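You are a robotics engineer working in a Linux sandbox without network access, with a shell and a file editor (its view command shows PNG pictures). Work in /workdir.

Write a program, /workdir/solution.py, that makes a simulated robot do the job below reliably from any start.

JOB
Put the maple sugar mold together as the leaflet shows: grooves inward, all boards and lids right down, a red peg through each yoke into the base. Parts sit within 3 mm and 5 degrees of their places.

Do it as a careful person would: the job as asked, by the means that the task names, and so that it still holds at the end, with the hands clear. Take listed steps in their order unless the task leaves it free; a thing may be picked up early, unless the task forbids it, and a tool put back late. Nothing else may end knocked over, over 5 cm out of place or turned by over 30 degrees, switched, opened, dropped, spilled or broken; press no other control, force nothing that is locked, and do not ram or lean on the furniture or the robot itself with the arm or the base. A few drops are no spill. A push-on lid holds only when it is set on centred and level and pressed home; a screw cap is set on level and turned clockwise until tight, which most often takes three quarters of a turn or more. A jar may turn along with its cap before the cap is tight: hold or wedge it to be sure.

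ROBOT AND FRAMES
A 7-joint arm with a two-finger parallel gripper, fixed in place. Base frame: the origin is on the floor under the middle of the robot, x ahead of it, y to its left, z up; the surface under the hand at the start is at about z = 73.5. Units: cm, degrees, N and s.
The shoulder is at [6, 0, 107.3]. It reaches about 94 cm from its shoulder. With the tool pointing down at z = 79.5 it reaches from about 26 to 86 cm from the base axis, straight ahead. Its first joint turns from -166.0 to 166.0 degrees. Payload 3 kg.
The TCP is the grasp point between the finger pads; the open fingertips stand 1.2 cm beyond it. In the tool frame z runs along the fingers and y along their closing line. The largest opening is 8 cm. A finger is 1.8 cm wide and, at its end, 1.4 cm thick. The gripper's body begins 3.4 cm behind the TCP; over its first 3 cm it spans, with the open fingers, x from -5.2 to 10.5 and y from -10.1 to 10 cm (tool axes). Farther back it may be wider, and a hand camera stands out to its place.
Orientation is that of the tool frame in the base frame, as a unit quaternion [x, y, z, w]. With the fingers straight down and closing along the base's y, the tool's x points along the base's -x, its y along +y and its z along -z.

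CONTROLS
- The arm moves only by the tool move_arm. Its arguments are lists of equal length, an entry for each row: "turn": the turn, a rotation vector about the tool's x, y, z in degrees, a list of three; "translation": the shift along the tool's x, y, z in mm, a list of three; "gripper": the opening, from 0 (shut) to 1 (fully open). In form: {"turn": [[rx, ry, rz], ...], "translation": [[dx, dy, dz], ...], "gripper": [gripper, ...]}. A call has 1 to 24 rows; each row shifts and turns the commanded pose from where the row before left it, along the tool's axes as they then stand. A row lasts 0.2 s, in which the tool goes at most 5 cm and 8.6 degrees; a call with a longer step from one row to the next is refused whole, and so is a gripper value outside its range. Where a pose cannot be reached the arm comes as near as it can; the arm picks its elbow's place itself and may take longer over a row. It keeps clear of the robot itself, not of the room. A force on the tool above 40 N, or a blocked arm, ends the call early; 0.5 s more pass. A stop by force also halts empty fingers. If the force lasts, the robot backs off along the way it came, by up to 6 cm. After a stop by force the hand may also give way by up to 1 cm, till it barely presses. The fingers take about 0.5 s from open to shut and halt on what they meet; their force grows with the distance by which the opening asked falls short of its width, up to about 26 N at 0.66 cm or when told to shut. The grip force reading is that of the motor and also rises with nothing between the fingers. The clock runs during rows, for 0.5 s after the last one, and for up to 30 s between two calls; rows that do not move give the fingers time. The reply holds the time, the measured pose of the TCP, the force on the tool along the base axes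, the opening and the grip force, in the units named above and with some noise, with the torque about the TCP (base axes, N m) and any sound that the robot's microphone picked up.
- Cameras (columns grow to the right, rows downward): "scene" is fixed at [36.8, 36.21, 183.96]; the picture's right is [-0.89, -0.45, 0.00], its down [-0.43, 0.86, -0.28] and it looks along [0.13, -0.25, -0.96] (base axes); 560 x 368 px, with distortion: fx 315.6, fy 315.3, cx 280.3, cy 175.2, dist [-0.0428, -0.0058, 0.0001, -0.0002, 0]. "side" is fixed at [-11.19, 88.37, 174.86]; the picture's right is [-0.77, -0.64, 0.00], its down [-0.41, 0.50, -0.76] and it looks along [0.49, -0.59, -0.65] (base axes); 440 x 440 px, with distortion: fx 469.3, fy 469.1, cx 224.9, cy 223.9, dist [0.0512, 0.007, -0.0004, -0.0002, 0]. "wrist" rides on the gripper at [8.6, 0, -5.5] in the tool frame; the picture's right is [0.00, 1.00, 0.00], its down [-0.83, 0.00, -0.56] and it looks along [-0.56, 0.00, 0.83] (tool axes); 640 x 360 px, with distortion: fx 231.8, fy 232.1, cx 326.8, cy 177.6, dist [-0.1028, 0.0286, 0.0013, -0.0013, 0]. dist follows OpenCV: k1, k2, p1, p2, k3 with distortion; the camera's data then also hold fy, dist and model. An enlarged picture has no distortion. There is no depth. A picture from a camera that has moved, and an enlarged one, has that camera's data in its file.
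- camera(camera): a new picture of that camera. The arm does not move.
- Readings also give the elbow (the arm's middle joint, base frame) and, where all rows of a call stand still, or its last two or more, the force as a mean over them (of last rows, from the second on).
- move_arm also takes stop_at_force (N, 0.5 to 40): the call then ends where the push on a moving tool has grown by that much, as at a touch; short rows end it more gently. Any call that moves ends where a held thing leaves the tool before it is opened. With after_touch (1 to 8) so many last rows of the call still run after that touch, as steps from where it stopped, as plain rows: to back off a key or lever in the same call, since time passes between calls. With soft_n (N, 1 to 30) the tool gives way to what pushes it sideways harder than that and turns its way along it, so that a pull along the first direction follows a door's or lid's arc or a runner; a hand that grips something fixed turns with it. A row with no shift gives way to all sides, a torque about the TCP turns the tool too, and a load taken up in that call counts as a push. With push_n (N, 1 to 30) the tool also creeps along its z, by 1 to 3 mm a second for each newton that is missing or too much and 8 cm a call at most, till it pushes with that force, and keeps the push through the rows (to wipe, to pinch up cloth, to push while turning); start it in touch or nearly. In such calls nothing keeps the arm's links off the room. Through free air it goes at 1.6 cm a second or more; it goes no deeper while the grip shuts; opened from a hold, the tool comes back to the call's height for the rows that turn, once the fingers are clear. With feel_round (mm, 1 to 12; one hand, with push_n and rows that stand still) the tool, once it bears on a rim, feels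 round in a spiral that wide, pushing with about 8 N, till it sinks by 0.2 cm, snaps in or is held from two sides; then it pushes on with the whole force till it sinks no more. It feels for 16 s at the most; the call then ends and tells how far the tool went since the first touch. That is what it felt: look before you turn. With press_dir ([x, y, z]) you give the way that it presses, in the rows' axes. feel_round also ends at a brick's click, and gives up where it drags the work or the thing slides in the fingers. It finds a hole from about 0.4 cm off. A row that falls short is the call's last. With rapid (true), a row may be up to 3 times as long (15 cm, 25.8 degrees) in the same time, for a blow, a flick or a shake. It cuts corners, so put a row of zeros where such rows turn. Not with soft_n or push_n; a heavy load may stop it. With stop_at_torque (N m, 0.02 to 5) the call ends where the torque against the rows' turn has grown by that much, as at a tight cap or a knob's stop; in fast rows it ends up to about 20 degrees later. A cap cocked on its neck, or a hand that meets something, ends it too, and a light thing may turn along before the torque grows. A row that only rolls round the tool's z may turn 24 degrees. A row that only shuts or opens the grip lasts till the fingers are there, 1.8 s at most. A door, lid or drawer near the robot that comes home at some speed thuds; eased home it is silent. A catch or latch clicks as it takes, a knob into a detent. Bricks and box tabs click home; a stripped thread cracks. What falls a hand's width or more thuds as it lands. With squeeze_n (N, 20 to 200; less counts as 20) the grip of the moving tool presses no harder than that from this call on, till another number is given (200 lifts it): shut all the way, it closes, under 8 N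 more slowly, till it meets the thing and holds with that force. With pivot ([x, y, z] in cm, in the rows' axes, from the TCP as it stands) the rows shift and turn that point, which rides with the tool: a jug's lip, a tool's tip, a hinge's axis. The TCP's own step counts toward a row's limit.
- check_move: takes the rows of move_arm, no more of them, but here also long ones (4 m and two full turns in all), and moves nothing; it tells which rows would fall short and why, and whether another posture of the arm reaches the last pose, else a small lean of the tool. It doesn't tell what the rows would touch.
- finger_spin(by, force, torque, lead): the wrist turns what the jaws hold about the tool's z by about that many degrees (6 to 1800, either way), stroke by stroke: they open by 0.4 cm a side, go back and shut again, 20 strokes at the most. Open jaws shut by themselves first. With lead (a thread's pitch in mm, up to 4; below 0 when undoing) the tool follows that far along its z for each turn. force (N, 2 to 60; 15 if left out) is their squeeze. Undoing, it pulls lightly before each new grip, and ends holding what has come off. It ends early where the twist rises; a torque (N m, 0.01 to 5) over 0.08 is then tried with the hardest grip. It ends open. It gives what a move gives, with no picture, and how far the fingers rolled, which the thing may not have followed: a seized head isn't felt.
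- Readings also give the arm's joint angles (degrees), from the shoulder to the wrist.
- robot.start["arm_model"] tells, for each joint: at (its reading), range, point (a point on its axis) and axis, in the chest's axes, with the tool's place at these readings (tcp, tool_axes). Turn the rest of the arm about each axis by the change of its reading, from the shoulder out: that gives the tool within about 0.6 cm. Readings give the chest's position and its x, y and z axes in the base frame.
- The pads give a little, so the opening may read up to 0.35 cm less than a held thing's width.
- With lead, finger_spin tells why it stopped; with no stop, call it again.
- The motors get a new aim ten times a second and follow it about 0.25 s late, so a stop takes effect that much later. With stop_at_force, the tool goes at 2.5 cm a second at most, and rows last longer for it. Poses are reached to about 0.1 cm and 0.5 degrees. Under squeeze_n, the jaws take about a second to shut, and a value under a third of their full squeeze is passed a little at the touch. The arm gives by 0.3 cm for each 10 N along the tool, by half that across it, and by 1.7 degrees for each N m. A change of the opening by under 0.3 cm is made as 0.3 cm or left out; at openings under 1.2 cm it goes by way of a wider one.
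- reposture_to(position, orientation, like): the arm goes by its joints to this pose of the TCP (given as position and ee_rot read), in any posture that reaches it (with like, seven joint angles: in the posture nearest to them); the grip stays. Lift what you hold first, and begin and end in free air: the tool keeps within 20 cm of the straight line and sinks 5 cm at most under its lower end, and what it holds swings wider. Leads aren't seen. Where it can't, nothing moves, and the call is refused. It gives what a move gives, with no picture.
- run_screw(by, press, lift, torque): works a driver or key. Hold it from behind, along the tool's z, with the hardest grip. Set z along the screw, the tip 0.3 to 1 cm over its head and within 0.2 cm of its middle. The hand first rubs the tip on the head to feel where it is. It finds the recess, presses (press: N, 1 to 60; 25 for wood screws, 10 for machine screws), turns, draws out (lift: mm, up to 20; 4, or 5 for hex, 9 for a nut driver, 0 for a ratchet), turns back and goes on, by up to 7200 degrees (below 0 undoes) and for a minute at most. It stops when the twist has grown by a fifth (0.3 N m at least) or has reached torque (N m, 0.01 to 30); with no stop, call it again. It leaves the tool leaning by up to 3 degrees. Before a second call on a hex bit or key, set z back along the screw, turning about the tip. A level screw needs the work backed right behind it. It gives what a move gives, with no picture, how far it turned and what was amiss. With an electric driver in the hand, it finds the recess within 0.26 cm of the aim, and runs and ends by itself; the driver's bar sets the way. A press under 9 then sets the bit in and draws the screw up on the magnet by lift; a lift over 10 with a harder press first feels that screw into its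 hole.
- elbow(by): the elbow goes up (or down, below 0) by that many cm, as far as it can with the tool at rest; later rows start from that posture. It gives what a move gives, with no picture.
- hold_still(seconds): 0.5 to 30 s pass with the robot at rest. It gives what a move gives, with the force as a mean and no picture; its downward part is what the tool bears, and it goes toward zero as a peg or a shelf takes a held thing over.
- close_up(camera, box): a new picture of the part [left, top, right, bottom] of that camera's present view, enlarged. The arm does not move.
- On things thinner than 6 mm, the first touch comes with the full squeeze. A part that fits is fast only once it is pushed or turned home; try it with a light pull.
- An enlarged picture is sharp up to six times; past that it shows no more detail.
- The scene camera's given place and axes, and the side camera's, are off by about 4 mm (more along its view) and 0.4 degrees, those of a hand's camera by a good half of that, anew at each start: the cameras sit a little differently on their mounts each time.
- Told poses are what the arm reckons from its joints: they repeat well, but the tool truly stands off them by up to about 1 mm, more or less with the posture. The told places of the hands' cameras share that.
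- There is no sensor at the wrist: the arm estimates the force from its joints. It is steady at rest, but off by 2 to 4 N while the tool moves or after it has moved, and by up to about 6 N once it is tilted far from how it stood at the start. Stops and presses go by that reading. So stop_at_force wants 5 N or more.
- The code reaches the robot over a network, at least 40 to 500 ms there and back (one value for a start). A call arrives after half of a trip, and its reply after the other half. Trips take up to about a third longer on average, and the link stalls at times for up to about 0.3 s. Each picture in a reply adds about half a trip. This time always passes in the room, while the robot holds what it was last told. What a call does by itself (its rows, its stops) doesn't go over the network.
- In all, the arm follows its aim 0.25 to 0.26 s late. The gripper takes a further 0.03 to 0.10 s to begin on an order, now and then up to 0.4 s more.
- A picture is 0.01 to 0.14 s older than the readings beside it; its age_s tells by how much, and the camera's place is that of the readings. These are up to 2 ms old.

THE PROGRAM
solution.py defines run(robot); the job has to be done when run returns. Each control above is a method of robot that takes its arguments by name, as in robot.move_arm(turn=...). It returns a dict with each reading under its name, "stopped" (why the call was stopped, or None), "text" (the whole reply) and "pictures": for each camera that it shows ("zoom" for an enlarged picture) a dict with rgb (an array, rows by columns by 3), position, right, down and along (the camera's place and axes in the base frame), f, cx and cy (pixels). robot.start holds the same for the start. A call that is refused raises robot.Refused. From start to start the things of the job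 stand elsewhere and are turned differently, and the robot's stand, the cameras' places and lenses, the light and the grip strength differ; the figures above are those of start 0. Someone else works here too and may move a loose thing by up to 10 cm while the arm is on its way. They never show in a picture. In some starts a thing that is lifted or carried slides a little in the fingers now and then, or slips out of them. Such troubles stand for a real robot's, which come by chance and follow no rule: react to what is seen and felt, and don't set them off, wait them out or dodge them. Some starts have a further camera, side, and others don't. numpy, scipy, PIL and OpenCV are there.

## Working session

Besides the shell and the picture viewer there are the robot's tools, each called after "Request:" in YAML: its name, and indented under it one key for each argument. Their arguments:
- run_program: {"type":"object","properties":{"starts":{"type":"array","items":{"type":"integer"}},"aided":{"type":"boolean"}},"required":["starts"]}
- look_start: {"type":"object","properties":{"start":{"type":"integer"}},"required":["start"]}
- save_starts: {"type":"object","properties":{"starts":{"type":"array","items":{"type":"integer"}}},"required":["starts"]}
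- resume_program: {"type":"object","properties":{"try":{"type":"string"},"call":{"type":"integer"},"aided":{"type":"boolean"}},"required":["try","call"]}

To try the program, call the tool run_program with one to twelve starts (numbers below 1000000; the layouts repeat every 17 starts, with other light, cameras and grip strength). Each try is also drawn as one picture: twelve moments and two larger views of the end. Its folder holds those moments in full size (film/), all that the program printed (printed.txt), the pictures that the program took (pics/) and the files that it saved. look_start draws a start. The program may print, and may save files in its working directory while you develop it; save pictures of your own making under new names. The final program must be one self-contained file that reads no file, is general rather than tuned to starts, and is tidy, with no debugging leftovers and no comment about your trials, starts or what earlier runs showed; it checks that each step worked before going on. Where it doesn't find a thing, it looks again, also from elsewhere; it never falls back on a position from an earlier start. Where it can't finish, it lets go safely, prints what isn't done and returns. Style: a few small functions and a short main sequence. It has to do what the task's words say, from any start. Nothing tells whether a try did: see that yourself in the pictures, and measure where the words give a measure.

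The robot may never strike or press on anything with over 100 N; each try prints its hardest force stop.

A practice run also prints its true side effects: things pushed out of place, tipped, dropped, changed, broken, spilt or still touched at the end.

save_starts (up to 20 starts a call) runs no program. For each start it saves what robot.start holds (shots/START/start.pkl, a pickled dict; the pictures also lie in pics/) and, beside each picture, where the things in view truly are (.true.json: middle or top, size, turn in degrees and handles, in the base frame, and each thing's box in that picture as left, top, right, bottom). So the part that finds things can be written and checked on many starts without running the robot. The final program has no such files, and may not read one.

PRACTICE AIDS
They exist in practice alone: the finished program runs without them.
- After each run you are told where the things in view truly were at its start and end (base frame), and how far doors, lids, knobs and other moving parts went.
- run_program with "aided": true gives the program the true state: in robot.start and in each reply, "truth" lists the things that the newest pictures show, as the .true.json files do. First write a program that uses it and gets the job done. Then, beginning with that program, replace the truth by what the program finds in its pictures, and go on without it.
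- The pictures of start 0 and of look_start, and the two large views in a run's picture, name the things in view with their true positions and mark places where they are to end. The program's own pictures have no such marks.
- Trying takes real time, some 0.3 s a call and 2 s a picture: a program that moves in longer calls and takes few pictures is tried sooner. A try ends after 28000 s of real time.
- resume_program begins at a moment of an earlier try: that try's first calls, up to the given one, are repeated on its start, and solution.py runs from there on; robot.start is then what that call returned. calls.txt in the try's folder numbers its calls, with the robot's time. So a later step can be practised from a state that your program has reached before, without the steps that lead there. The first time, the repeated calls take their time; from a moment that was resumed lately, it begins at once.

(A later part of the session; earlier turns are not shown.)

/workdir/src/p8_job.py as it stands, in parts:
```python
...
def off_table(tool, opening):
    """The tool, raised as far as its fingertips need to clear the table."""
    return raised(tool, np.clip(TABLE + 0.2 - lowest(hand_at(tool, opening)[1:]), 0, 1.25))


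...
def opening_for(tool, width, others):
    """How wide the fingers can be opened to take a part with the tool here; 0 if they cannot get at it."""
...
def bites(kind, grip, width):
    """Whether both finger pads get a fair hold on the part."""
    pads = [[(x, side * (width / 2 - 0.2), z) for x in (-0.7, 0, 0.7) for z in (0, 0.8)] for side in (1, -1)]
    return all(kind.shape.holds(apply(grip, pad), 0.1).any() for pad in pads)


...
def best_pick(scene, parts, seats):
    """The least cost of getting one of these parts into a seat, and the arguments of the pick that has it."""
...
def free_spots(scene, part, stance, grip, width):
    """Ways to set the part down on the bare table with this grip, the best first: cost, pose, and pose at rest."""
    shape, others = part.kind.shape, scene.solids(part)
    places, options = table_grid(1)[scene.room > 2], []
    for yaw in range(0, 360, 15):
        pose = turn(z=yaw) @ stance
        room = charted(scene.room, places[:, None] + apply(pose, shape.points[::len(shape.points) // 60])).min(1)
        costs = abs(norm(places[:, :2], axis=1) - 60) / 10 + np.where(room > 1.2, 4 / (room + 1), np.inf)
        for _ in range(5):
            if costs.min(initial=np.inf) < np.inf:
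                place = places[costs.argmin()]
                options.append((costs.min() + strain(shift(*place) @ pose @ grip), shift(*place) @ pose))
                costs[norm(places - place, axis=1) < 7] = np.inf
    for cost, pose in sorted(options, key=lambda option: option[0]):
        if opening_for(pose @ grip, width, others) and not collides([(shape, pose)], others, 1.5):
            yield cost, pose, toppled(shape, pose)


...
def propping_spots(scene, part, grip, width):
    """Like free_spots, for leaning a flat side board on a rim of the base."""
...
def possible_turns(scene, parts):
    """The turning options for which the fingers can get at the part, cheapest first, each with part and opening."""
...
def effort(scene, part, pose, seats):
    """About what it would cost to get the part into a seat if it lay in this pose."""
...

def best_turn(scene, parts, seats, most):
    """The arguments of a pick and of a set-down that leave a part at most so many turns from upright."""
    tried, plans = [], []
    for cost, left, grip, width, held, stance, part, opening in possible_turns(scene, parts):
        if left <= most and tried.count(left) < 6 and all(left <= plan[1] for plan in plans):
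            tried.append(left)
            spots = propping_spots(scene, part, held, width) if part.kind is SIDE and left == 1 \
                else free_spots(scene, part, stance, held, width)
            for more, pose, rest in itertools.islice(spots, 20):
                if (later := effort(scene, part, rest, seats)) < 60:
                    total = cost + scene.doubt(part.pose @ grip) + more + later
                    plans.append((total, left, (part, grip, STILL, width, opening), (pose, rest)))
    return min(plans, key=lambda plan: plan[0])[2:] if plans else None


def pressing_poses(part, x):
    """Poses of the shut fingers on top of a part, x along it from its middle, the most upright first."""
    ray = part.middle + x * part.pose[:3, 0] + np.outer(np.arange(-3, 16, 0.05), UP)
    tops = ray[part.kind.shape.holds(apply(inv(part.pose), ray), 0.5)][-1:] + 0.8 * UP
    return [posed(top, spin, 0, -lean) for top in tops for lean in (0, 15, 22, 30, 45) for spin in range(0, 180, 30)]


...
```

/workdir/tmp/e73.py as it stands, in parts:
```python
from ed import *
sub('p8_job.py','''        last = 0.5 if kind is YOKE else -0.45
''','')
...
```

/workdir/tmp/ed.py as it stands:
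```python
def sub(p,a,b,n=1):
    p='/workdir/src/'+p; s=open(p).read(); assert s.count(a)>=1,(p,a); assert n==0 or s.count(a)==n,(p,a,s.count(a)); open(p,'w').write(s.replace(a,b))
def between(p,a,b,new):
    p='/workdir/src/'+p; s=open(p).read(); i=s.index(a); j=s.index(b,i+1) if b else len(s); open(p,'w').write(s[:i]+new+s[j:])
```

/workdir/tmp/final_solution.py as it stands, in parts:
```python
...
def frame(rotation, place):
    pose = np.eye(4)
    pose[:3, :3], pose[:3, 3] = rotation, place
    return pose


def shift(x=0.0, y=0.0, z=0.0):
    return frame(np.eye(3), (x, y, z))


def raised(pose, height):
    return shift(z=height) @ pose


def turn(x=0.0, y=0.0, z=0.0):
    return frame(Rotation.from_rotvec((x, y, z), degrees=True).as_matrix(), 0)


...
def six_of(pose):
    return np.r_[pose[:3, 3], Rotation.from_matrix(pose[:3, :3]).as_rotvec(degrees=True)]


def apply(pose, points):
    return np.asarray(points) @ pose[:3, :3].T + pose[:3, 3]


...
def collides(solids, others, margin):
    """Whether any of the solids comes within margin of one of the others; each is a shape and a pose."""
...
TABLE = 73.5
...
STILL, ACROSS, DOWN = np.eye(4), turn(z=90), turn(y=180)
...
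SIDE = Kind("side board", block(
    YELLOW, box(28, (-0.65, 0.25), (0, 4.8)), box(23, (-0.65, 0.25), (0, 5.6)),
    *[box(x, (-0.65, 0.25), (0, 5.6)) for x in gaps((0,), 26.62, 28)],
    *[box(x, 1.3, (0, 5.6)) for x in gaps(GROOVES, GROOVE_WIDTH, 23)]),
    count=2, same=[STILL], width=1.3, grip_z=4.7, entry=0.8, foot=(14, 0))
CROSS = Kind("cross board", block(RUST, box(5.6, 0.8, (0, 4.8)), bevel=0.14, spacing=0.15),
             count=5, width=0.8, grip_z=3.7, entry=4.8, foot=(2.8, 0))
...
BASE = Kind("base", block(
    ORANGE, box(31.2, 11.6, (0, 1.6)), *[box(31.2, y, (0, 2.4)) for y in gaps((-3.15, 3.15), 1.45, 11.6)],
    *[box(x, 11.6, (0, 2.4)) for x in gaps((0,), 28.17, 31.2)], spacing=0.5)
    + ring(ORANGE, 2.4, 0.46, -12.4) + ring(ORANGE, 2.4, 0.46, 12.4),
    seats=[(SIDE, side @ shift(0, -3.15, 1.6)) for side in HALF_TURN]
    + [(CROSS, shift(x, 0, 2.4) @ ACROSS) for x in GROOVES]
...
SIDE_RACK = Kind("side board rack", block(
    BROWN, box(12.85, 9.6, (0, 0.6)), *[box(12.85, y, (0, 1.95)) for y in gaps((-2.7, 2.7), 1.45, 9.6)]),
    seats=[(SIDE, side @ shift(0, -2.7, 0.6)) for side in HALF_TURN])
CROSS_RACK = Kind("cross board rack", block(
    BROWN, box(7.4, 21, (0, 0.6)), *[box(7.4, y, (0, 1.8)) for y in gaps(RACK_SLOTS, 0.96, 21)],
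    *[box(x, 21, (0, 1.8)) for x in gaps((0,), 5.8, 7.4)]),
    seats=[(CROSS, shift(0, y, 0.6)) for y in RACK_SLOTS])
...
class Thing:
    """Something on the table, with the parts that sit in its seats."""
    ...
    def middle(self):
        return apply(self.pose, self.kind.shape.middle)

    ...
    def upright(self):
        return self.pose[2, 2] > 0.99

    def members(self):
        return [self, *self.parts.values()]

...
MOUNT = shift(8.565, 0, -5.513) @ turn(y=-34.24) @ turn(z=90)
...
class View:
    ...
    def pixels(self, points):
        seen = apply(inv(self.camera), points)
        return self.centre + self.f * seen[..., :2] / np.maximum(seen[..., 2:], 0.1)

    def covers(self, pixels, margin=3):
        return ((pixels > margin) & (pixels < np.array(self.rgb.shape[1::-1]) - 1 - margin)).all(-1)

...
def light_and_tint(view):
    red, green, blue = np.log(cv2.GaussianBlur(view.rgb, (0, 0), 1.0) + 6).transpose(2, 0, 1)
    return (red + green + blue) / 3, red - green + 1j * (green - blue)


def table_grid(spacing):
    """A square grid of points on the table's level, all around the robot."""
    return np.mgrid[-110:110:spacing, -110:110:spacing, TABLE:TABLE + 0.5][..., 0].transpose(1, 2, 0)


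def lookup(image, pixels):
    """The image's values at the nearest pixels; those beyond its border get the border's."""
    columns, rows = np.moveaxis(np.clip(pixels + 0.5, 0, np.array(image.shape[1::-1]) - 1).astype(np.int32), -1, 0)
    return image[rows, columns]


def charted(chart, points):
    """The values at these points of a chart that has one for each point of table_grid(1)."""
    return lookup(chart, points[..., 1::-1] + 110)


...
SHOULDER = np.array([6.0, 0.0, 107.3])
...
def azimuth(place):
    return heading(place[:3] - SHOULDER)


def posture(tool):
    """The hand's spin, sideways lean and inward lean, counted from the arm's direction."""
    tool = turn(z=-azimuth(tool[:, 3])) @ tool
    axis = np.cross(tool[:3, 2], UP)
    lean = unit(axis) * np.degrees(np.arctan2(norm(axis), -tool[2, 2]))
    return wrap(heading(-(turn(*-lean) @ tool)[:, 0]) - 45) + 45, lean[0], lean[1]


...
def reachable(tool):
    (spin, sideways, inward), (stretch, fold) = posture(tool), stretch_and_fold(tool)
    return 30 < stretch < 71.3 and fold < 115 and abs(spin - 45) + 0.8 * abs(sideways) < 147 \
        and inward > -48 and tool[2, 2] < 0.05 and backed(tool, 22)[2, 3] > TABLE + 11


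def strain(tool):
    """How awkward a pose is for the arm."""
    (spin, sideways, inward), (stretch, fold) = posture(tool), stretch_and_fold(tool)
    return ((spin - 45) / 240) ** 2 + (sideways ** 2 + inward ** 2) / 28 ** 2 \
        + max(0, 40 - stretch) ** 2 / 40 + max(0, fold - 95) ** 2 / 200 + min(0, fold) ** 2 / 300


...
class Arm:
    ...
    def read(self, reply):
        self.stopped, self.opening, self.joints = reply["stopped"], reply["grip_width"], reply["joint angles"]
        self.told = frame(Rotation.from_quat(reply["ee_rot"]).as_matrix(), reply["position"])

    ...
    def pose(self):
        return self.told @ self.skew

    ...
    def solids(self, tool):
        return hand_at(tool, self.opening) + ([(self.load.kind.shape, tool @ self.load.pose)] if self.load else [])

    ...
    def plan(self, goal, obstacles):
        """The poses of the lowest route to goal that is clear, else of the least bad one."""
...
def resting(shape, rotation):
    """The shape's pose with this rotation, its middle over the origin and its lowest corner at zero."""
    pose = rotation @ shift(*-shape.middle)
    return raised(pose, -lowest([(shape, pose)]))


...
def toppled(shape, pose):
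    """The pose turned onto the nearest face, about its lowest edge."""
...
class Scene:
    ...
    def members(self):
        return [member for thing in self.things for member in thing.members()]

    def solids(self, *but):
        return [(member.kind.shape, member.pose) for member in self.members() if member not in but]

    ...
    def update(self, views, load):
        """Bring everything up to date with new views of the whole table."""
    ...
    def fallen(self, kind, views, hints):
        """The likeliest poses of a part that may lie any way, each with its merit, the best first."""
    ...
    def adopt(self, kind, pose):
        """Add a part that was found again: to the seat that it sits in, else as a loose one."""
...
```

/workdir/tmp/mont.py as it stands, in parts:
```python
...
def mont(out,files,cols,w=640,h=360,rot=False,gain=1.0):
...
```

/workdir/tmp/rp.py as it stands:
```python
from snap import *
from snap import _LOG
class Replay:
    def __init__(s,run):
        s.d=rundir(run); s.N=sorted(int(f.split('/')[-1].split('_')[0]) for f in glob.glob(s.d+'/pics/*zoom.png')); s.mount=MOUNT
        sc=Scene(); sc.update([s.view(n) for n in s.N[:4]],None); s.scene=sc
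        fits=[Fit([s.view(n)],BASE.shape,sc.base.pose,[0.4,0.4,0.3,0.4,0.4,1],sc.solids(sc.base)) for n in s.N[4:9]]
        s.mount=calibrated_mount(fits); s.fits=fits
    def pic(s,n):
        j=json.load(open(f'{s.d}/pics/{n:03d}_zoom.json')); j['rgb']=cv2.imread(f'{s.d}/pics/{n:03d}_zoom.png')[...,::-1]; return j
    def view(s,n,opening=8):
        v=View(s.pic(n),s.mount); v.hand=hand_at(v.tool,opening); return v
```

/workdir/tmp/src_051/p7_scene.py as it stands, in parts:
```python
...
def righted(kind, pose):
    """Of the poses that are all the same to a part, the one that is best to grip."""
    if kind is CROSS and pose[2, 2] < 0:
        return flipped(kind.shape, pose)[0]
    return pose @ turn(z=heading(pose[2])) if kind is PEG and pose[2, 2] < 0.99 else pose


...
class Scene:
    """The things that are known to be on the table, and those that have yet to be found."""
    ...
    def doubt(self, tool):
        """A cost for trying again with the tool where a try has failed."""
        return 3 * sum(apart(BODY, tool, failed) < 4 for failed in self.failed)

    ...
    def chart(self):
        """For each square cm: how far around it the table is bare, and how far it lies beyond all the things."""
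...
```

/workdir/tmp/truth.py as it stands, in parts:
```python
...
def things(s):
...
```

View /workdir/runs/052_start331/film.png

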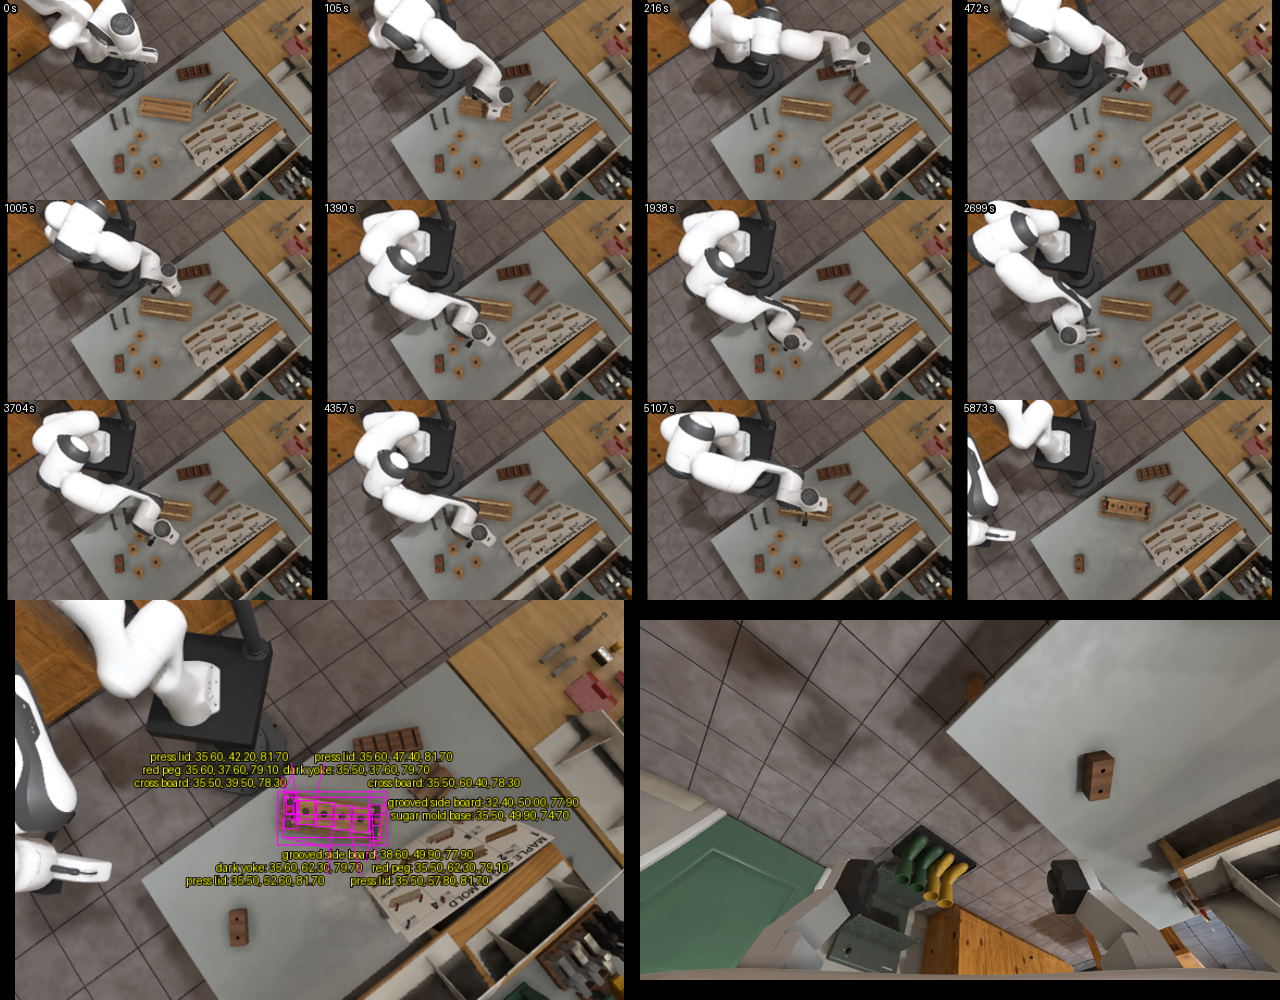

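```bash
cd /workdir/tmp; cat > s331.py <<'E'
from rp import *
from rp import _LOG
import os
R=Replay('052_start331'); sc=R.scene
sc.update([R.view(n) for n in R.N[:4]],None)
for t in sc.things:
    if t.kind is SIDE_RACK: t.parts={}
    if t.kind is CROSS_RACK:
        far=max(t.parts,key=lambda s:t.parts[s].middle[1]); del t.parts[far]
for s in (0,1): sc.base.parts[s]=Thing(SIDE,sc.base.pose@BASE.seats[s][1])
i=R.N.index(516); V=[R.view(n) for n in R.N[i-4:i]]
sc.update(V,None)
m,p=sc.fallen(CROSS,[R.view(524)],[])[0]; sc.adopt(CROSS,p); part=sc.things[-1]; print(m,six_of(part.pose),part.middle)
for t in sc.things: print(t.kind.name,six_of(t.pose),list(t.parts))
E
cat > t75.py <<'E'
exec(open('s331.py').read())
seats=[2,3,4,5,6]
t=time.time(); k=0
for cost,left,grip,width,held,stance,p,opening in possible_turns(sc,[part]):
    k+=1
    if k>25: break
    spots=list(itertools.islice(free_spots(sc,part,stance,held,width),20))
    eff=[round(effort(sc,part,s[2],seats)) for s in spots[:8]]
    print(round(cost,1),left,width,np.array(posture(part.pose@grip)),'down',round((stance@held)[2,2],2),len(spots),eff)
print(time.time()-t)
im=np.dstack([np.clip(sc.room*25,0,255)]*3).astype(np.uint8); g=table_grid(1)
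im=cv2.resize(im,None,fx=5,fy=5,interpolation=cv2.INTER_NEAREST)
for m in sc.members():
    cv2.polylines(im,[cv2.convexHull(((m.corners-g[0,0])[:,1::-1]*5).astype(np.int32))],True,(0,255,255),1)
c=((SHOULDER-g[0,0])[1::-1]*5).astype(int)
for r in (40,60,80): cv2.circle(im,tuple(int(x) for x in c),r*5,(255,100,0),1)
cv2.imwrite('a.png',im[::-1,::-1])
E
python3 t75.py
```

```text
0.9259842490401667 [ 19.32  46.4   73.9   41.5  101.07 101.07] [21.01 48.11 73.9 ]
base [ 35.48  49.83  73.5    0.    -0.   -89.89] [0, 1]
side board rack [ 21.13  79.07  73.5   -0.    -0.   142.83] []
cross board rack [10.04 63.81 73.5   0.    0.   20.14] [0, 1, 2, 3]
peg block [  70.4    27.87   73.5    -0.      0.   -167.58] [0, 1]
leaflet [ 38.02  75.83  73.99 -10.85  28.52  40.48] []
yoke [  47.75   20.15   73.5     0.      0.   -153.4 ] []
yoke [  43.19   26.62   73.5    -0.      0.   -157.97] []
lid [  53.35   36.86   73.5    -0.     -0.   -122.29] []
lid [61.23 34.05 73.5  -0.    0.   35.05] []
lid [66.6  48.05 73.5  -0.   -0.   30.14] []
lid [73.6  39.31 73.5  -0.    0.   50.23] []
cross board [ 19.32  46.4   73.9   41.5  101.07 101.07] []
13.6 0 5.6 [-28.23 -10.64 -19.82] down -0.38 0 []
14.5 0 5.6 [-28.38 -10.7  -19.8 ] down -0.38 0 []
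14.7 0 5.6 [-28.47 -10.73 -19.78] down -0.38 0 []
24.2 2 4.8 [62.68 -0.   -0.  ] down -1.0 10 [34, 34, 23, 34, 34, 34, 22, 34]
24.2 2 4.8 [62.68 -6.66  3.44] down -0.99 15 [34, 35, 35, 34, 34, 34, 34, 34]
24.4 2 4.8 [62.68  6.66 -3.44] down -0.99 10 [34, 34, 23, 34, 34, 34, 22, 34]
24.7 2 4.8 [60.6   6.53 -3.68] down -0.99 11 [34, 35, 34, 34, 34, 34, 34, 34]
24.7 2 4.8 [60.6 -0.  -0. ] down -1.0 14 [34, 23, 34, 34, 34, 34, 34, 34]
24.7 2 4.8 [60.6  -6.53  3.68] down -0.99 14 [35, 34, 23, 34, 34, 34, 34, 34]
24.7 2 4.8 [ 62.68 -13.33   6.88] down -0.97 20 [34, 35, 35, 35, 35, 35, 35, 35]
25.0 2 4.8 [62.59 -6.66  3.45] down -0.99 15 [35, 34, 35, 34, 34, 34, 34, 34]
25.0 2 4.8 [62.68 -0.   -0.  ] down -1.0 10 [34, 34, 23, 34, 34, 34, 22, 34]
25.0 2 4.8 [62.77  6.67 -3.43] down -0.99 10 [34, 34, 23, 34, 34, 34, 22, 34]
25.1 2 5.6 [-28.23  -7.1  -13.22] down -0.97 10 [34, 34, 34, 34, 23, 34, 23, 34]
25.2 2 4.8 [60.6 -0.  -0. ] down -1.0 14 [34, 22, 35, 34, 34, 34, 34, 34]
25.2 2 4.8 [62.68 -0.   -0.  ] down -1.0 17 [35, 35, 35, 35, 34, 34, 23, 34]
25.2 2 5.6 [151.77  -7.1  -13.22] down -0.97 11 [34, 34, 34, 23, 34, 34, 34, 34]
25.2 2 4.8 [ 60.6  -13.07   7.36] down -0.97 12 [34, 34, 22, 34, 34, 34, 34, 34]
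25.3 2 4.8 [ 64.84 -13.58   6.38] down -0.97 20 [35, 35, 35, 34, 35, 35, 34, 35]
25.3 2 4.8 [60.6  13.07 -7.36] down -0.97 6 [34, 34, 34, 34, 23, 23]
25.3 2 4.8 [60.69  6.54 -3.67] down -0.99 11 [34, 34, 34, 34, 34, 34, 34, 34]
25.4 2 4.8 [62.82  6.67 -3.43] down -0.99 10 [34, 34, 23, 34, 34, 34, 23, 34]
25.4 2 4.8 [ 62.68 -19.99  10.33] down -0.92 16 [35, 35, 34, 34, 35, 34, 34, 34]
25.5 2 4.8 [ 62.5  -13.3    6.93] down -0.97 20 [35, 35, 35, 35, 34, 34, 35, 35]
25.5 2 4.8 [62.53 -6.65  3.46] down -0.99 16 [35, 35, 35, 34, 34, 34, 34, 34]
51.77787399291992
```

View /workdir/tmp/a.png

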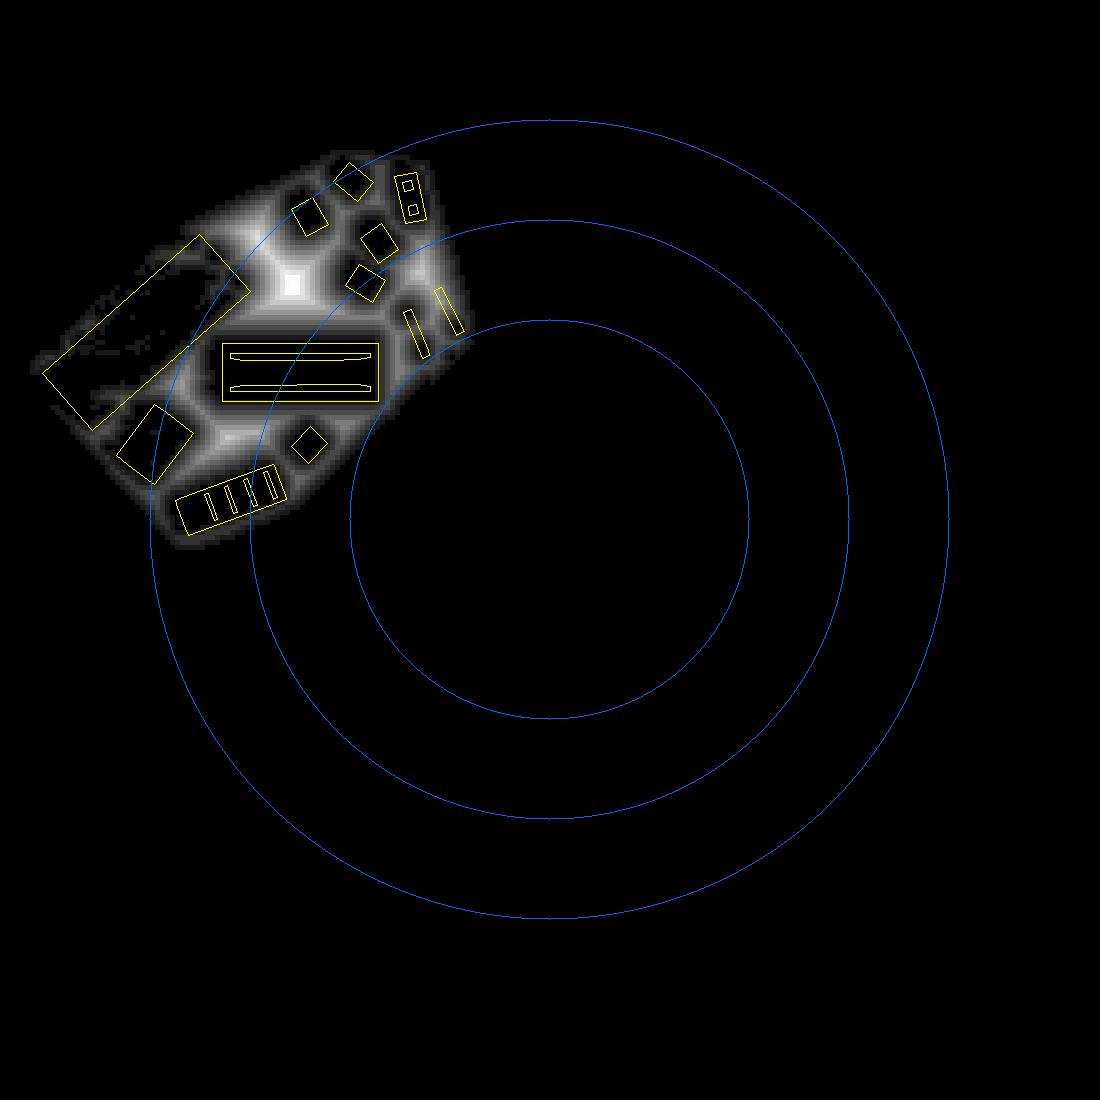

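```bash
cd /workdir/tmp; cat > t76.py <<'E'
exec(open('s331.py').read())
def dense(scene, part, stance, grip, width, n, sp):
    shape, others = part.kind.shape, scene.solids(part)
    places, options = table_grid(1)[scene.room > 2], []
    for yaw in range(0, 360, 15):
        pose = turn(z=yaw) @ stance
        room = charted(scene.room, places[:, None] + apply(pose, shape.points[::len(shape.points) // 60])).min(1)
        costs = abs(norm(places[:, :2], axis=1) - 60) / 10 + np.where(room > 1.2, 4 / (room + 1), np.inf)
        for _ in range(n):
            if costs.min(initial=np.inf) < np.inf:
                place = places[costs.argmin()]
                options.append((costs.min() + strain(shift(*place) @ pose @ grip), shift(*place) @ pose))
                costs[norm(places - place, axis=1) < sp] = np.inf
    print(' n',len(options),'reach',sum(reachable(p@grip) for c,p in options),end=' ')
    for cost, pose in sorted(options, key=lambda option: option[0]):
        if opening_for(pose @ grip, width, others) and not collides([(shape, pose)], others, 1.5):
            yield cost, pose, toppled(shape, pose)
opts=list(itertools.islice(possible_turns(sc,[part]),4))
for cost,left,grip,width,held,stance,p,opening in (opts[0],opts[3]):
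  for n,sp in ((5,7),(15,5),(40,3),(100,2)):
    t=time.time(); S=list(dense(sc,part,stance,held,width,n,sp)); print(left,n,sp,len(S),round(time.time()-t,1),[(round(c,1),p[:2,3].round().tolist(),np.round(posture(p@held)).tolist()) for c,p,_ in S[:4]])
    if left==2 and n==40:
        t=time.time(); E=[(round(effort(sc,part,r,[2,3]),1),p[:2,3].round().tolist()) for c,p,r in S]; print(sorted(E)[:12],time.time()-t)
E
python3 t76.py; grep -n "def collides" -A22 ../src/p2*; grep -n "def table_grid" -A12 ../src/p5*;  grep -n "def charted" -A8 ../src/p5*
```

```text
0.9259842490401667 [ 19.32  46.4   73.9   41.5  101.07 101.07] [21.01 48.11 73.9 ]
base [ 35.48  49.83  73.5    0.    -0.   -89.89] [0, 1]
side board rack [ 21.13  79.07  73.5   -0.    -0.   142.83] []
cross board rack [10.04 63.81 73.5   0.    0.   20.14] [0, 1, 2, 3]
peg block [  70.4    27.87   73.5    -0.      0.   -167.58] [0, 1]
leaflet [ 38.02  75.83  73.99 -10.85  28.52  40.48] []
yoke [  47.75   20.15   73.5     0.      0.   -153.4 ] []
yoke [  43.19   26.62   73.5    -0.      0.   -157.97] []
lid [  53.35   36.86   73.5    -0.     -0.   -122.29] []
lid [61.23 34.05 73.5  -0.    0.   35.05] []
lid [66.6  48.05 73.5  -0.   -0.   30.14] []
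lid [73.6  39.31 73.5  -0.    0.   50.23] []
cross board [ 19.32  46.4   73.9   41.5  101.07 101.07] []
 n 120 reach 37 0 5 7 0 0.2 []
 n 360 reach 114 0 15 5 0 0.4 []
 n 960 reach 309 0 40 3 0 0.9 []
 n 2400 reach 737 0 100 2 2 1.9 [(np.float64(7.7), [27.0, 44.0], [114.0, -62.0, -28.0]), (np.float64(7.9), [27.0, 47.0], [128.0, -53.0, -42.0])]
 n 120 reach 95 2 5 7 10 0.3 [(np.float64(1.4), [46.0, 40.0], [119.0, 0.0, -0.0]), (np.float64(1.6), [47.0, 41.0], [104.0, 0.0, -0.0]), (np.float64(1.6), [48.0, 48.0], [72.0, -0.0, -0.0]), (np.float64(1.7), [23.0, 62.0], [134.0, 0.0, -0.0])]
 n 360 reach 289 2 15 5 69 0.7 [(np.float64(1.4), [57.0, 26.0], [50.0, -0.0, -0.0]), (np.float64(1.4), [46.0, 40.0], [119.0, 0.0, -0.0]), (np.float64(1.5), [57.0, 26.0], [35.0, -0.0, -0.0]), (np.float64(1.5), [57.0, 27.0], [20.0, -0.0, -0.0])]
 n 960 reach 779 2 40 3 177 1.7 [(np.float64(1.1), [52.0, 30.0], [-16.0, -0.0, 0.0]), (np.float64(1.1), [55.0, 27.0], [19.0, -0.0, -0.0]), (np.float64(1.2), [58.0, 27.0], [-26.0, -0.0, 0.0]), (np.float64(1.3), [54.0, 26.0], [164.0, 0.0, -0.0])]
[(np.float64(22.4), [56.0, 46.0]), (np.float64(22.4), [58.0, 24.0]), (np.float64(22.5), [50.0, 55.0]), (np.float64(22.5), [52.0, 50.0]), (np.float64(22.5), [53.0, 49.0]), (np.float64(22.5), [54.0, 46.0]), (np.float64(22.5), [55.0, 47.0]), (np.float64(22.5), [55.0, 48.0]), (np.float64(22.5), [56.0, 54.0]), (np.float64(22.5), [57.0, 23.0]), (np.float64(22.5), [61.0, 26.0]), (np.float64(22.6), [49.0, 54.0])] 40.44865083694458
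 n 2400 reach 1944 2 100 2 447 3.4 [(np.float64(1.0), [54.0, 29.0], [1.0, -0.0, -0.0]), (np.float64(1.1), [56.0, 26.0], [5.0, -0.0, -0.0]), (np.float64(1.1), [57.0, 27.0], [-26.0, -0.0, 0.0]), (np.float64(1.1), [54.0, 29.0], [17.0, -0.0, -0.0])]
103:def collides(solids, others, margin):
104-    """Whether any of the solids comes within margin of one of the others; each is a shape and a pose."""
105-    for shape, pose in solids:
106-        mine = apply(pose, shape.corners)
107-        low, high = mine.min(0) - margin, mine.max(0) + margin
108-        for other, place in others:
109-            theirs = apply(place, other.corners)
110-            if (theirs.max(0) > low).all() and (theirs.min(0) < high).all() and (
111-                    other.holds(apply(inv(place) @ pose, shape.points), margin).any()
112-                    or shape.holds(apply(inv(pose) @ place, other.points), margin).any()):
113-                return True
114-    return False
115-
116-
117-def lowest(solids):
118-    return min(apply(pose, shape.corners)[:, 2].min() for shape, pose in solids)
119-
120-
121-def apart(shape, a, b):
122-    """How far a corner of the shape goes at most between two poses."""
123-    return norm(apply(a, shape.corners) - apply(b, shape.corners), axis=1).max()
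124-
18:def table_grid(spacing):
19-    """A square grid of points on the table's level, all around the robot."""
20-    return np.mgrid[-110:110:spacing, -110:110:spacing, TABLE:TABLE + 0.5][..., 0].transpose(1, 2, 0)
21-
22-
23-def lookup(image, pixels):
24-    """The image's values at the nearest pixels; those beyond its border get the border's."""
25-    columns, rows = np.moveaxis(np.clip(pixels + 0.5, 0, np.array(image.shape[1::-1]) - 1).astype(np.int32), -1, 0)
26-    return image[rows, columns]
27-
28-
29-def charted(chart, points):
30-    """The values at these points of a chart that has one for each point of table_grid(1)."""
29:def charted(chart, points):
30-    """The values at these points of a chart that has one for each point of table_grid(1)."""
31-    return lookup(chart, points[..., 1::-1] + 110)
32-
33-
34-def table_tint(views):
35-    """The commonest tint in the middle of the views."""
36-    tints = np.ravel([light_and_tint(view)[1][60:220:4, 200:440:4] for view in views])
37-    tries = RANDOM.choice(tints, 300)
```

```bash
cd /workdir/tmp; cat > t77.py <<'E'
exec(open('s331.py').read().replace("for t in sc.things: print","for t in []: print"))
others=sc.solids(part)
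def count(stance,held,room):
    places=table_grid(1)[::2,::2][room[::2,::2]>2]; n=0
    for yaw in range(0,360,15):
        pose=turn(z=yaw)@stance
        ok=charted(room, places[:, None] + apply(pose, CROSS.shape.points[::len(CROSS.shape.points) // 60])).min(1)>1.2
        for p in places[ok]:
            P=shift(*p)@pose
            n+=bool(opening_for(P@held,5.6,others) and not collides([(CROSS.shape,P)],others,1.5))
    return n
grid=table_grid(1)
each=[(view.covers(view.pixels(grid)), abs(lookup(light_and_tint(view)[1], view.pixels(grid)) - sc.tint) < 0.07) for view in sc.views]
bare=np.any([c&b for c,b in each],0)
wide=ndimage.distance_transform_edt(bare&(sc.beyond<12))
flat=resting(CROSS.shape,turn(x=90)); up=resting(CROSS.shape,STILL)
for lean in (22.5,30,37.5,45,52.5):
    tool=off_table(raised(flat,TABLE)@shift(0,0,4.1)@inv(frame(flat[:3,:3],0))@turn(z=90)@DOWN@turn(y=lean),6.9)
    held=inv(raised(flat,TABLE))@tool
    print(lean,bites(CROSS,held,5.6),(up@held)[2,2].round(2),(up@held)[2,0].round(2),(flat@held)[2,0].round(2),end=' ')
    for room in (sc.room,wide): print('| pick',count(flat,held,room),'down',count(up,held,room),end=' ')
    print()
im=np.hstack([np.clip(wide*20,0,255),np.all([b|~c for c,b in each],0)*bare*255,bare*255]).astype(np.uint8)
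cv2.imwrite('a.png',cv2.resize(im[::-1,::-1][:130],None,fx=2,fy=2))
E
python3 t77.py; sed -n 1,17p ../src/p5*
```

```text
0.9259842490401667 [ 19.32  46.4   73.9   41.5  101.07 101.07] [21.01 48.11 73.9 ]
22.5 True 0.38 0.92 0.38 | pick 506 down 0 | pick 1100 down 0 
30 True 0.5 0.87 0.5 | pick 341 down 0 | pick 788 down 0 
37.5 True 0.61 0.79 0.61 | pick 183 down 0 | pick 515 down 0 
45 True 0.71 0.71 0.71 | pick 81 down 0 | pick 297 down 0 
52.5 True 0.79 0.61 0.79 | pick 0 down 0 | pick 0 down 0 
# ---------------------------------------------------------------- searching pictures for a shape

# Against the table top: the ranges of hue (from red toward yellow), of saturation and of lightness.
COLOUR_RANGES = {
    YELLOW: ((53, 72), (0.14, 0.9), (-1.5, 2)), ORANGE: ((42, 56), (0.2, 0.9), (-1.8, 2)),
    RUST: ((18, 42), (0.42, 1.4), (-2.2, 2)), BROWN: ((22, 52), (0.14, 0.58), (-2.4, -0.2)),
    DARK: ((-20, 42), (0.05, 0.36), (-3, -0.25)), RED: ((-8, 17), (0.45, 2), (-2, 2)),
    PAPER: ((5, 60), (0.035, 0.2), (-0.5, 2))}
ON_TABLE = np.array([1, 1, 0.1, 0.05, 0.05, 5.0])
TUMBLED = np.array([1, 1, 1, 8, 8, 8.0])


def light_and_tint(view):
    red, green, blue = np.log(cv2.GaussianBlur(view.rgb, (0, 0), 1.0) + 6).transpose(2, 0, 1)
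    return (red + green + blue) / 3, red - green + 1j * (green - blue)
```

View /workdir/tmp/a.png

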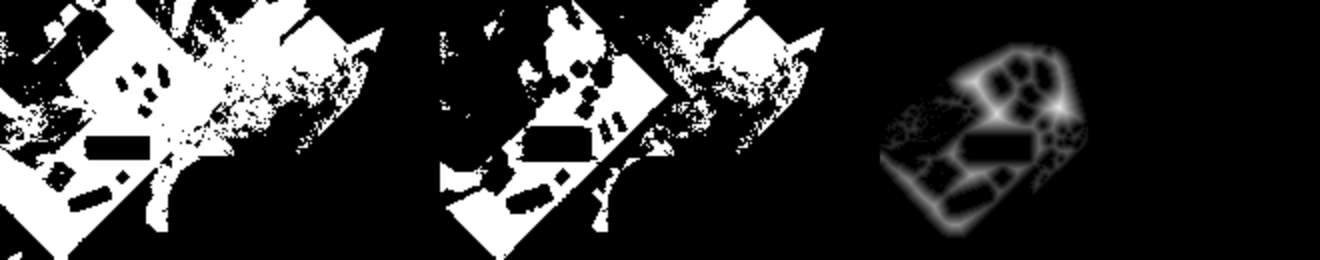

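```bash
cd /workdir/tmp; sed -i 's/shift(0,0,4.1)/shift(0,0,0.7)/; s/up=resting(CROSS.shape,STILL)/up=resting(CROSS.shape,DOWN)/' t77.py; python3 t77.py
```

```text
0.9259842490401667 [ 19.32  46.4   73.9   41.5  101.07 101.07] [21.01 48.11 73.9 ]
22.5 True -0.38 -0.92 0.38 | pick 286 down 0 | pick 745 down 0 
30 True -0.5 -0.87 0.5 | pick 173 down 0 | pick 545 down 0 
37.5 True -0.61 -0.79 0.61 | pick 82 down 0 | pick 352 down 0 
45 True -0.71 -0.71 0.71 | pick 43 down 0 | pick 233 down 0 
52.5 True -0.79 -0.61 0.79 | pick 0 down 423 | pick 0 down 1219 
```

```bash
cd /workdir/tmp; cat > t78.py <<'E'
exec(open('t76.py').read().split("opts=list")[0].replace("open('s331.py').read()","open('s331.py').read().replace('for t in sc.things: print','for t in []: print')"))
grid=table_grid(1)
each=[(view.covers(view.pixels(grid)), abs(lookup(light_and_tint(view)[1], view.pixels(grid)) - sc.tint) < 0.07) for view in sc.views]
bare=np.any([c&b for c,b in each],0); sure=np.all([b|~c for c,b in each],0)&(np.sum([c for c,b in each],0)>=2)
opts=list(itertools.islice(possible_turns(sc,[part]),1))
cost,left,grip,width,held,stance,p,opening=opts[0]
for lim in (3,8,14,20):
    sc.room=ndimage.distance_transform_edt(bare&(sc.beyond<3)|ndimage.binary_opening(sure,iterations=3)&(sc.beyond<lim))
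    for n,sp in ((5,7),(15,5),(40,3)):
        t=time.time(); S=list(dense(sc,part,stance,held,width,n,sp)); print(lim,n,sp,len(S),round(time.time()-t,1),[(round(float(c),1),p[:2,3].round().tolist(),np.round(posture(p@held)).tolist()) for c,p,_ in S[:3]])
E
python3 t78.py
```

```text
0.9259842490401667 [ 19.32  46.4   73.9   41.5  101.07 101.07] [21.01 48.11 73.9 ]
 n 120 reach 37 3 5 7 0 0.2 []
 n 360 reach 114 3 15 5 0 0.3 []
 n 960 reach 309 3 40 3 0 0.7 []
 n 120 reach 43 8 5 7 0 0.2 []
 n 360 reach 123 8 15 5 5 0.4 [(7.2, [1.0, 64.0], [115.0, -61.0, -28.0]), (7.2, [2.0, 63.0], [85.0, -67.0, 6.0]), (7.2, [1.0, 65.0], [100.0, -67.0, -11.0])]
 n 960 reach 334 8 40 3 13 0.9 [(6.9, [54.0, 19.0], [-51.0, 52.0, 43.0]), (7.2, [1.0, 64.0], [115.0, -61.0, -28.0]), (7.2, [2.0, 63.0], [85.0, -67.0, 6.0])]
 n 120 reach 43 14 5 7 2 0.3 [(6.4, [57.0, 18.0], [-48.0, 51.0, 45.0]), (7.0, [59.0, 11.0], [-56.0, 56.0, 38.0])]
 n 360 reach 129 14 15 5 6 0.5 [(6.4, [57.0, 18.0], [-48.0, 51.0, 45.0]), (7.0, [55.0, 13.0], [-44.0, 47.0, 49.0]), (7.2, [1.0, 64.0], [115.0, -61.0, -28.0])]
 n 960 reach 356 14 40 3 16 1.0 [(6.4, [57.0, 18.0], [-48.0, 51.0, 45.0]), (6.7, [54.0, 18.0], [-50.0, 51.0, 44.0]), (6.8, [55.0, 15.0], [-46.0, 49.0, 47.0])]
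 n 120 reach 43 20 5 7 5 0.3 [(6.4, [57.0, 18.0], [-48.0, 51.0, 45.0]), (6.6, [60.0, 9.0], [94.0, -67.0, -5.0]), (6.6, [60.0, 9.0], [109.0, -64.0, -22.0])]
 n 360 reach 132 20 15 5 8 0.5 [(6.4, [57.0, 18.0], [-48.0, 51.0, 45.0]), (6.6, [59.0, 11.0], [-56.0, 56.0, 38.0]), (6.7, [61.0, 6.0], [83.0, -67.0, 9.0])]
 n 960 reach 346 20 40 3 27 1.0 [(6.4, [57.0, 18.0], [-48.0, 51.0, 45.0]), (6.6, [60.0, 7.0], [81.0, -67.0, 10.0]), (6.7, [62.0, 10.0], [109.0, -64.0, -22.0])]
```

```bash
cd /workdir/tmp; cat > e79.py <<'E'
from ed import *
between('p7_scene.py','    def chart(self):',None,'''    def chart(self):
        """For each square cm: how far around it the table is bare, and how far it lies beyond all the things.

        Away from the things, only what adjoins them and looks like the table in every view counts as bare.
        """
        grid = table_grid(1)
        cells = np.concatenate([(thing.corners - grid[0, 0])[:, 1::-1] for thing in self.things]).astype(np.int32)
        amid = cv2.fillConvexPoly(np.zeros(grid.shape[:2], np.uint8), cv2.convexHull(cells), 1)
        beyond = ndimage.distance_transform_edt(amid == 0)
        shown = np.array([view.covers(view.pixels(grid)) for view in self.views])
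        bare = shown & [abs(lookup(light_and_tint(view)[1], view.pixels(grid)) - self.tint) < 0.07
                        for view in self.views]
        plain = ndimage.binary_opening((bare == shown).all(0) & (shown.sum(0) > 1), iterations=3) & (beyond < 20)
        outer = ndimage.binary_propagation(plain & (beyond < 3), mask=plain)
        self.room, self.beyond = ndimage.distance_transform_edt(bare.any(0) & (beyond < 3) | outer), beyond
''')
E
python3 e79.py; cat > t79.py <<'E'
from rp import *
from multiprocessing import Pool
def one(d):
    R=Replay.__new__(Replay); R.d=d; R.mount=MOUNT
    N=sorted(int(f.split('/')[-1].split('_')[0]) for f in glob.glob(d+'/pics/*zoom.png'))[:4]
    V=[R.view(n) for n in N]; sc=Scene(); sc.update(V,None)
    g=table_grid(0.5); px=[v.pixels(g) for v in V]
    ims=np.array([np.where(v.covers(p)[...,None],lookup(v.rgb,p),np.nan) for v,p in zip(V,px)])
    im=np.nan_to_num(np.nanmean(ims,0))[...,::-1]; im=np.clip(im*130/np.median(im[im>0]),0,255).astype(np.uint8).copy()
    for lv,col in ((1.2,(0,255,0)),):
        m=cv2.resize((sc.room>lv).astype(np.uint8),None,fx=2,fy=2,interpolation=cv2.INTER_NEAREST)
        cv2.drawContours(im,cv2.findContours(m,cv2.RETR_EXTERNAL,cv2.CHAIN_APPROX_NONE)[0],-1,col,1)
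    c=((sc.base.middle-g[0,0])[1::-1]*2); M=cv2.getRotationMatrix2D(tuple(c),180-azimuth(sc.base.middle),0.9); M[:,2]+=(160,90)-c
    im=cv2.warpAffine(im,M,(320,180)); cv2.putText(im,d[-3:],(2,12),0,0.45,(0,255,255),1)
    return im
import warnings; warnings.simplefilter('ignore')
D=[d for r in ('037','040','041','051','052') for d in sorted(glob.glob(f'/workdir/runs/{r}_*'))][:28]
with Pool(4) as p: ims=p.map(one,D)
mont('a.png',ims,4,320,180)
E
nproc; time python3 t79.py
```

```text
2
real	7m58.078s
user	14m33.124s
sys	0m6.119s
```

View /workdir/tmp/a.png

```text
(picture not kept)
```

```bash
cd /workdir/tmp; cat > e80.py <<'E'
from ed import *
sub('p7_scene.py','outer = ndimage.binary_propagation(plain & (beyond < 3), mask=plain)','outer = ndimage.binary_erosion(ndimage.binary_propagation(plain & (beyond < 3), mask=plain), iterations=2)')
sub('p8_job.py','''        for _ in range(5):
            if costs.min''','''        for _ in range(15):
            if costs.min''')
sub('p8_job.py','costs[norm(places - place, axis=1) < 7] = np.inf','costs[norm(places - place, axis=1) < 5] = np.inf')
between('p8_job.py','def best_turn(','def pressing_poses','''def best_turn(scene, parts, seats, most):
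    """The arguments of a pick and of a set-down that leave a part at most so many turns from upright.

    A part is put down the same way up only where it is then easier to get at.
    """
    tried, plans, now = [], [], {part: effort(scene, part, part.pose, seats) for part in parts}
    for cost, left, grip, width, held, stance, part, opening in possible_turns(scene, parts):
        if left <= most and tried.count(left) < 6 and all(left <= plan[1] for plan in plans):
            tried.append(left)
            spots = propping_spots(scene, part, held, width) if part.kind is SIDE and left == 1 \\
                else free_spots(scene, part, stance, held, width)
            for more, pose, rest in itertools.islice(spots, 20):
                later = effort(scene, part, rest, seats)
                if later < min(60, now[part] - 1 if rest[2, :3] @ part.pose[2, :3] > 0.99 else 60):
                    total = cost + scene.doubt(part.pose @ grip) + more + later
                    plans.append((total, left, (part, grip, STILL, width, opening), (pose, rest)))
    return min(plans, key=lambda plan: plan[0])[2:] if plans else None


''')
E
python3 e80.py; cat > t80.py <<'E'
exec(open('s331.py').read().replace("for t in sc.things: print","for t in []: print"))
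seats=[2,3,4,5,6]
for start in (part.pose, shift(5,78.5,TABLE)@turn(z=20)@resting(CROSS.shape,turn(x=90))):
  part.pose=start
  for k in range(4):
    t=time.time(); r=best_turn(sc,[part],seats,2)
    if not r: print('none',time.time()-t); break
    (p,grip,_,w,o),(pose,rest)=r
    print('pick',part.middle,np.round(posture(part.pose@grip)),w,'-> rest',apply(rest,CROSS.shape.middle),rest[2,:3],np.round(posture(pose@grip)),round(time.time()-t,1))
    part.pose=righted(CROSS,rest)
    if part.upright: print('upright',best_pick(sc,[part],seats)[0]); break
E
python3 t80.py
```

```text
0.9259842490401667 [ 19.32  46.4   73.9   41.5  101.07 101.07] [21.01 48.11 73.9 ]
pick [21.01 48.11 73.9 ] [-28. -11. -20.] 5.6 -> rest [62.  10.  75.9] [ 0.  0. -1.] [110. -63. -23.] 3.5
upright 0.09945268770492033
pick [ 5.  78.5 73.9] [19. -0. -0.] 5.6 -> rest [57.  19.  73.9] [0. 1. 0.] [70. -0. -0.] 36.7
pick [57.  19.  73.9] [71. 21. -7.] 5.6 -> rest [62.  10.  75.9] [0. 0. 1.] [110. -63. -23.] 2.7
upright 0.09963425571170162
```

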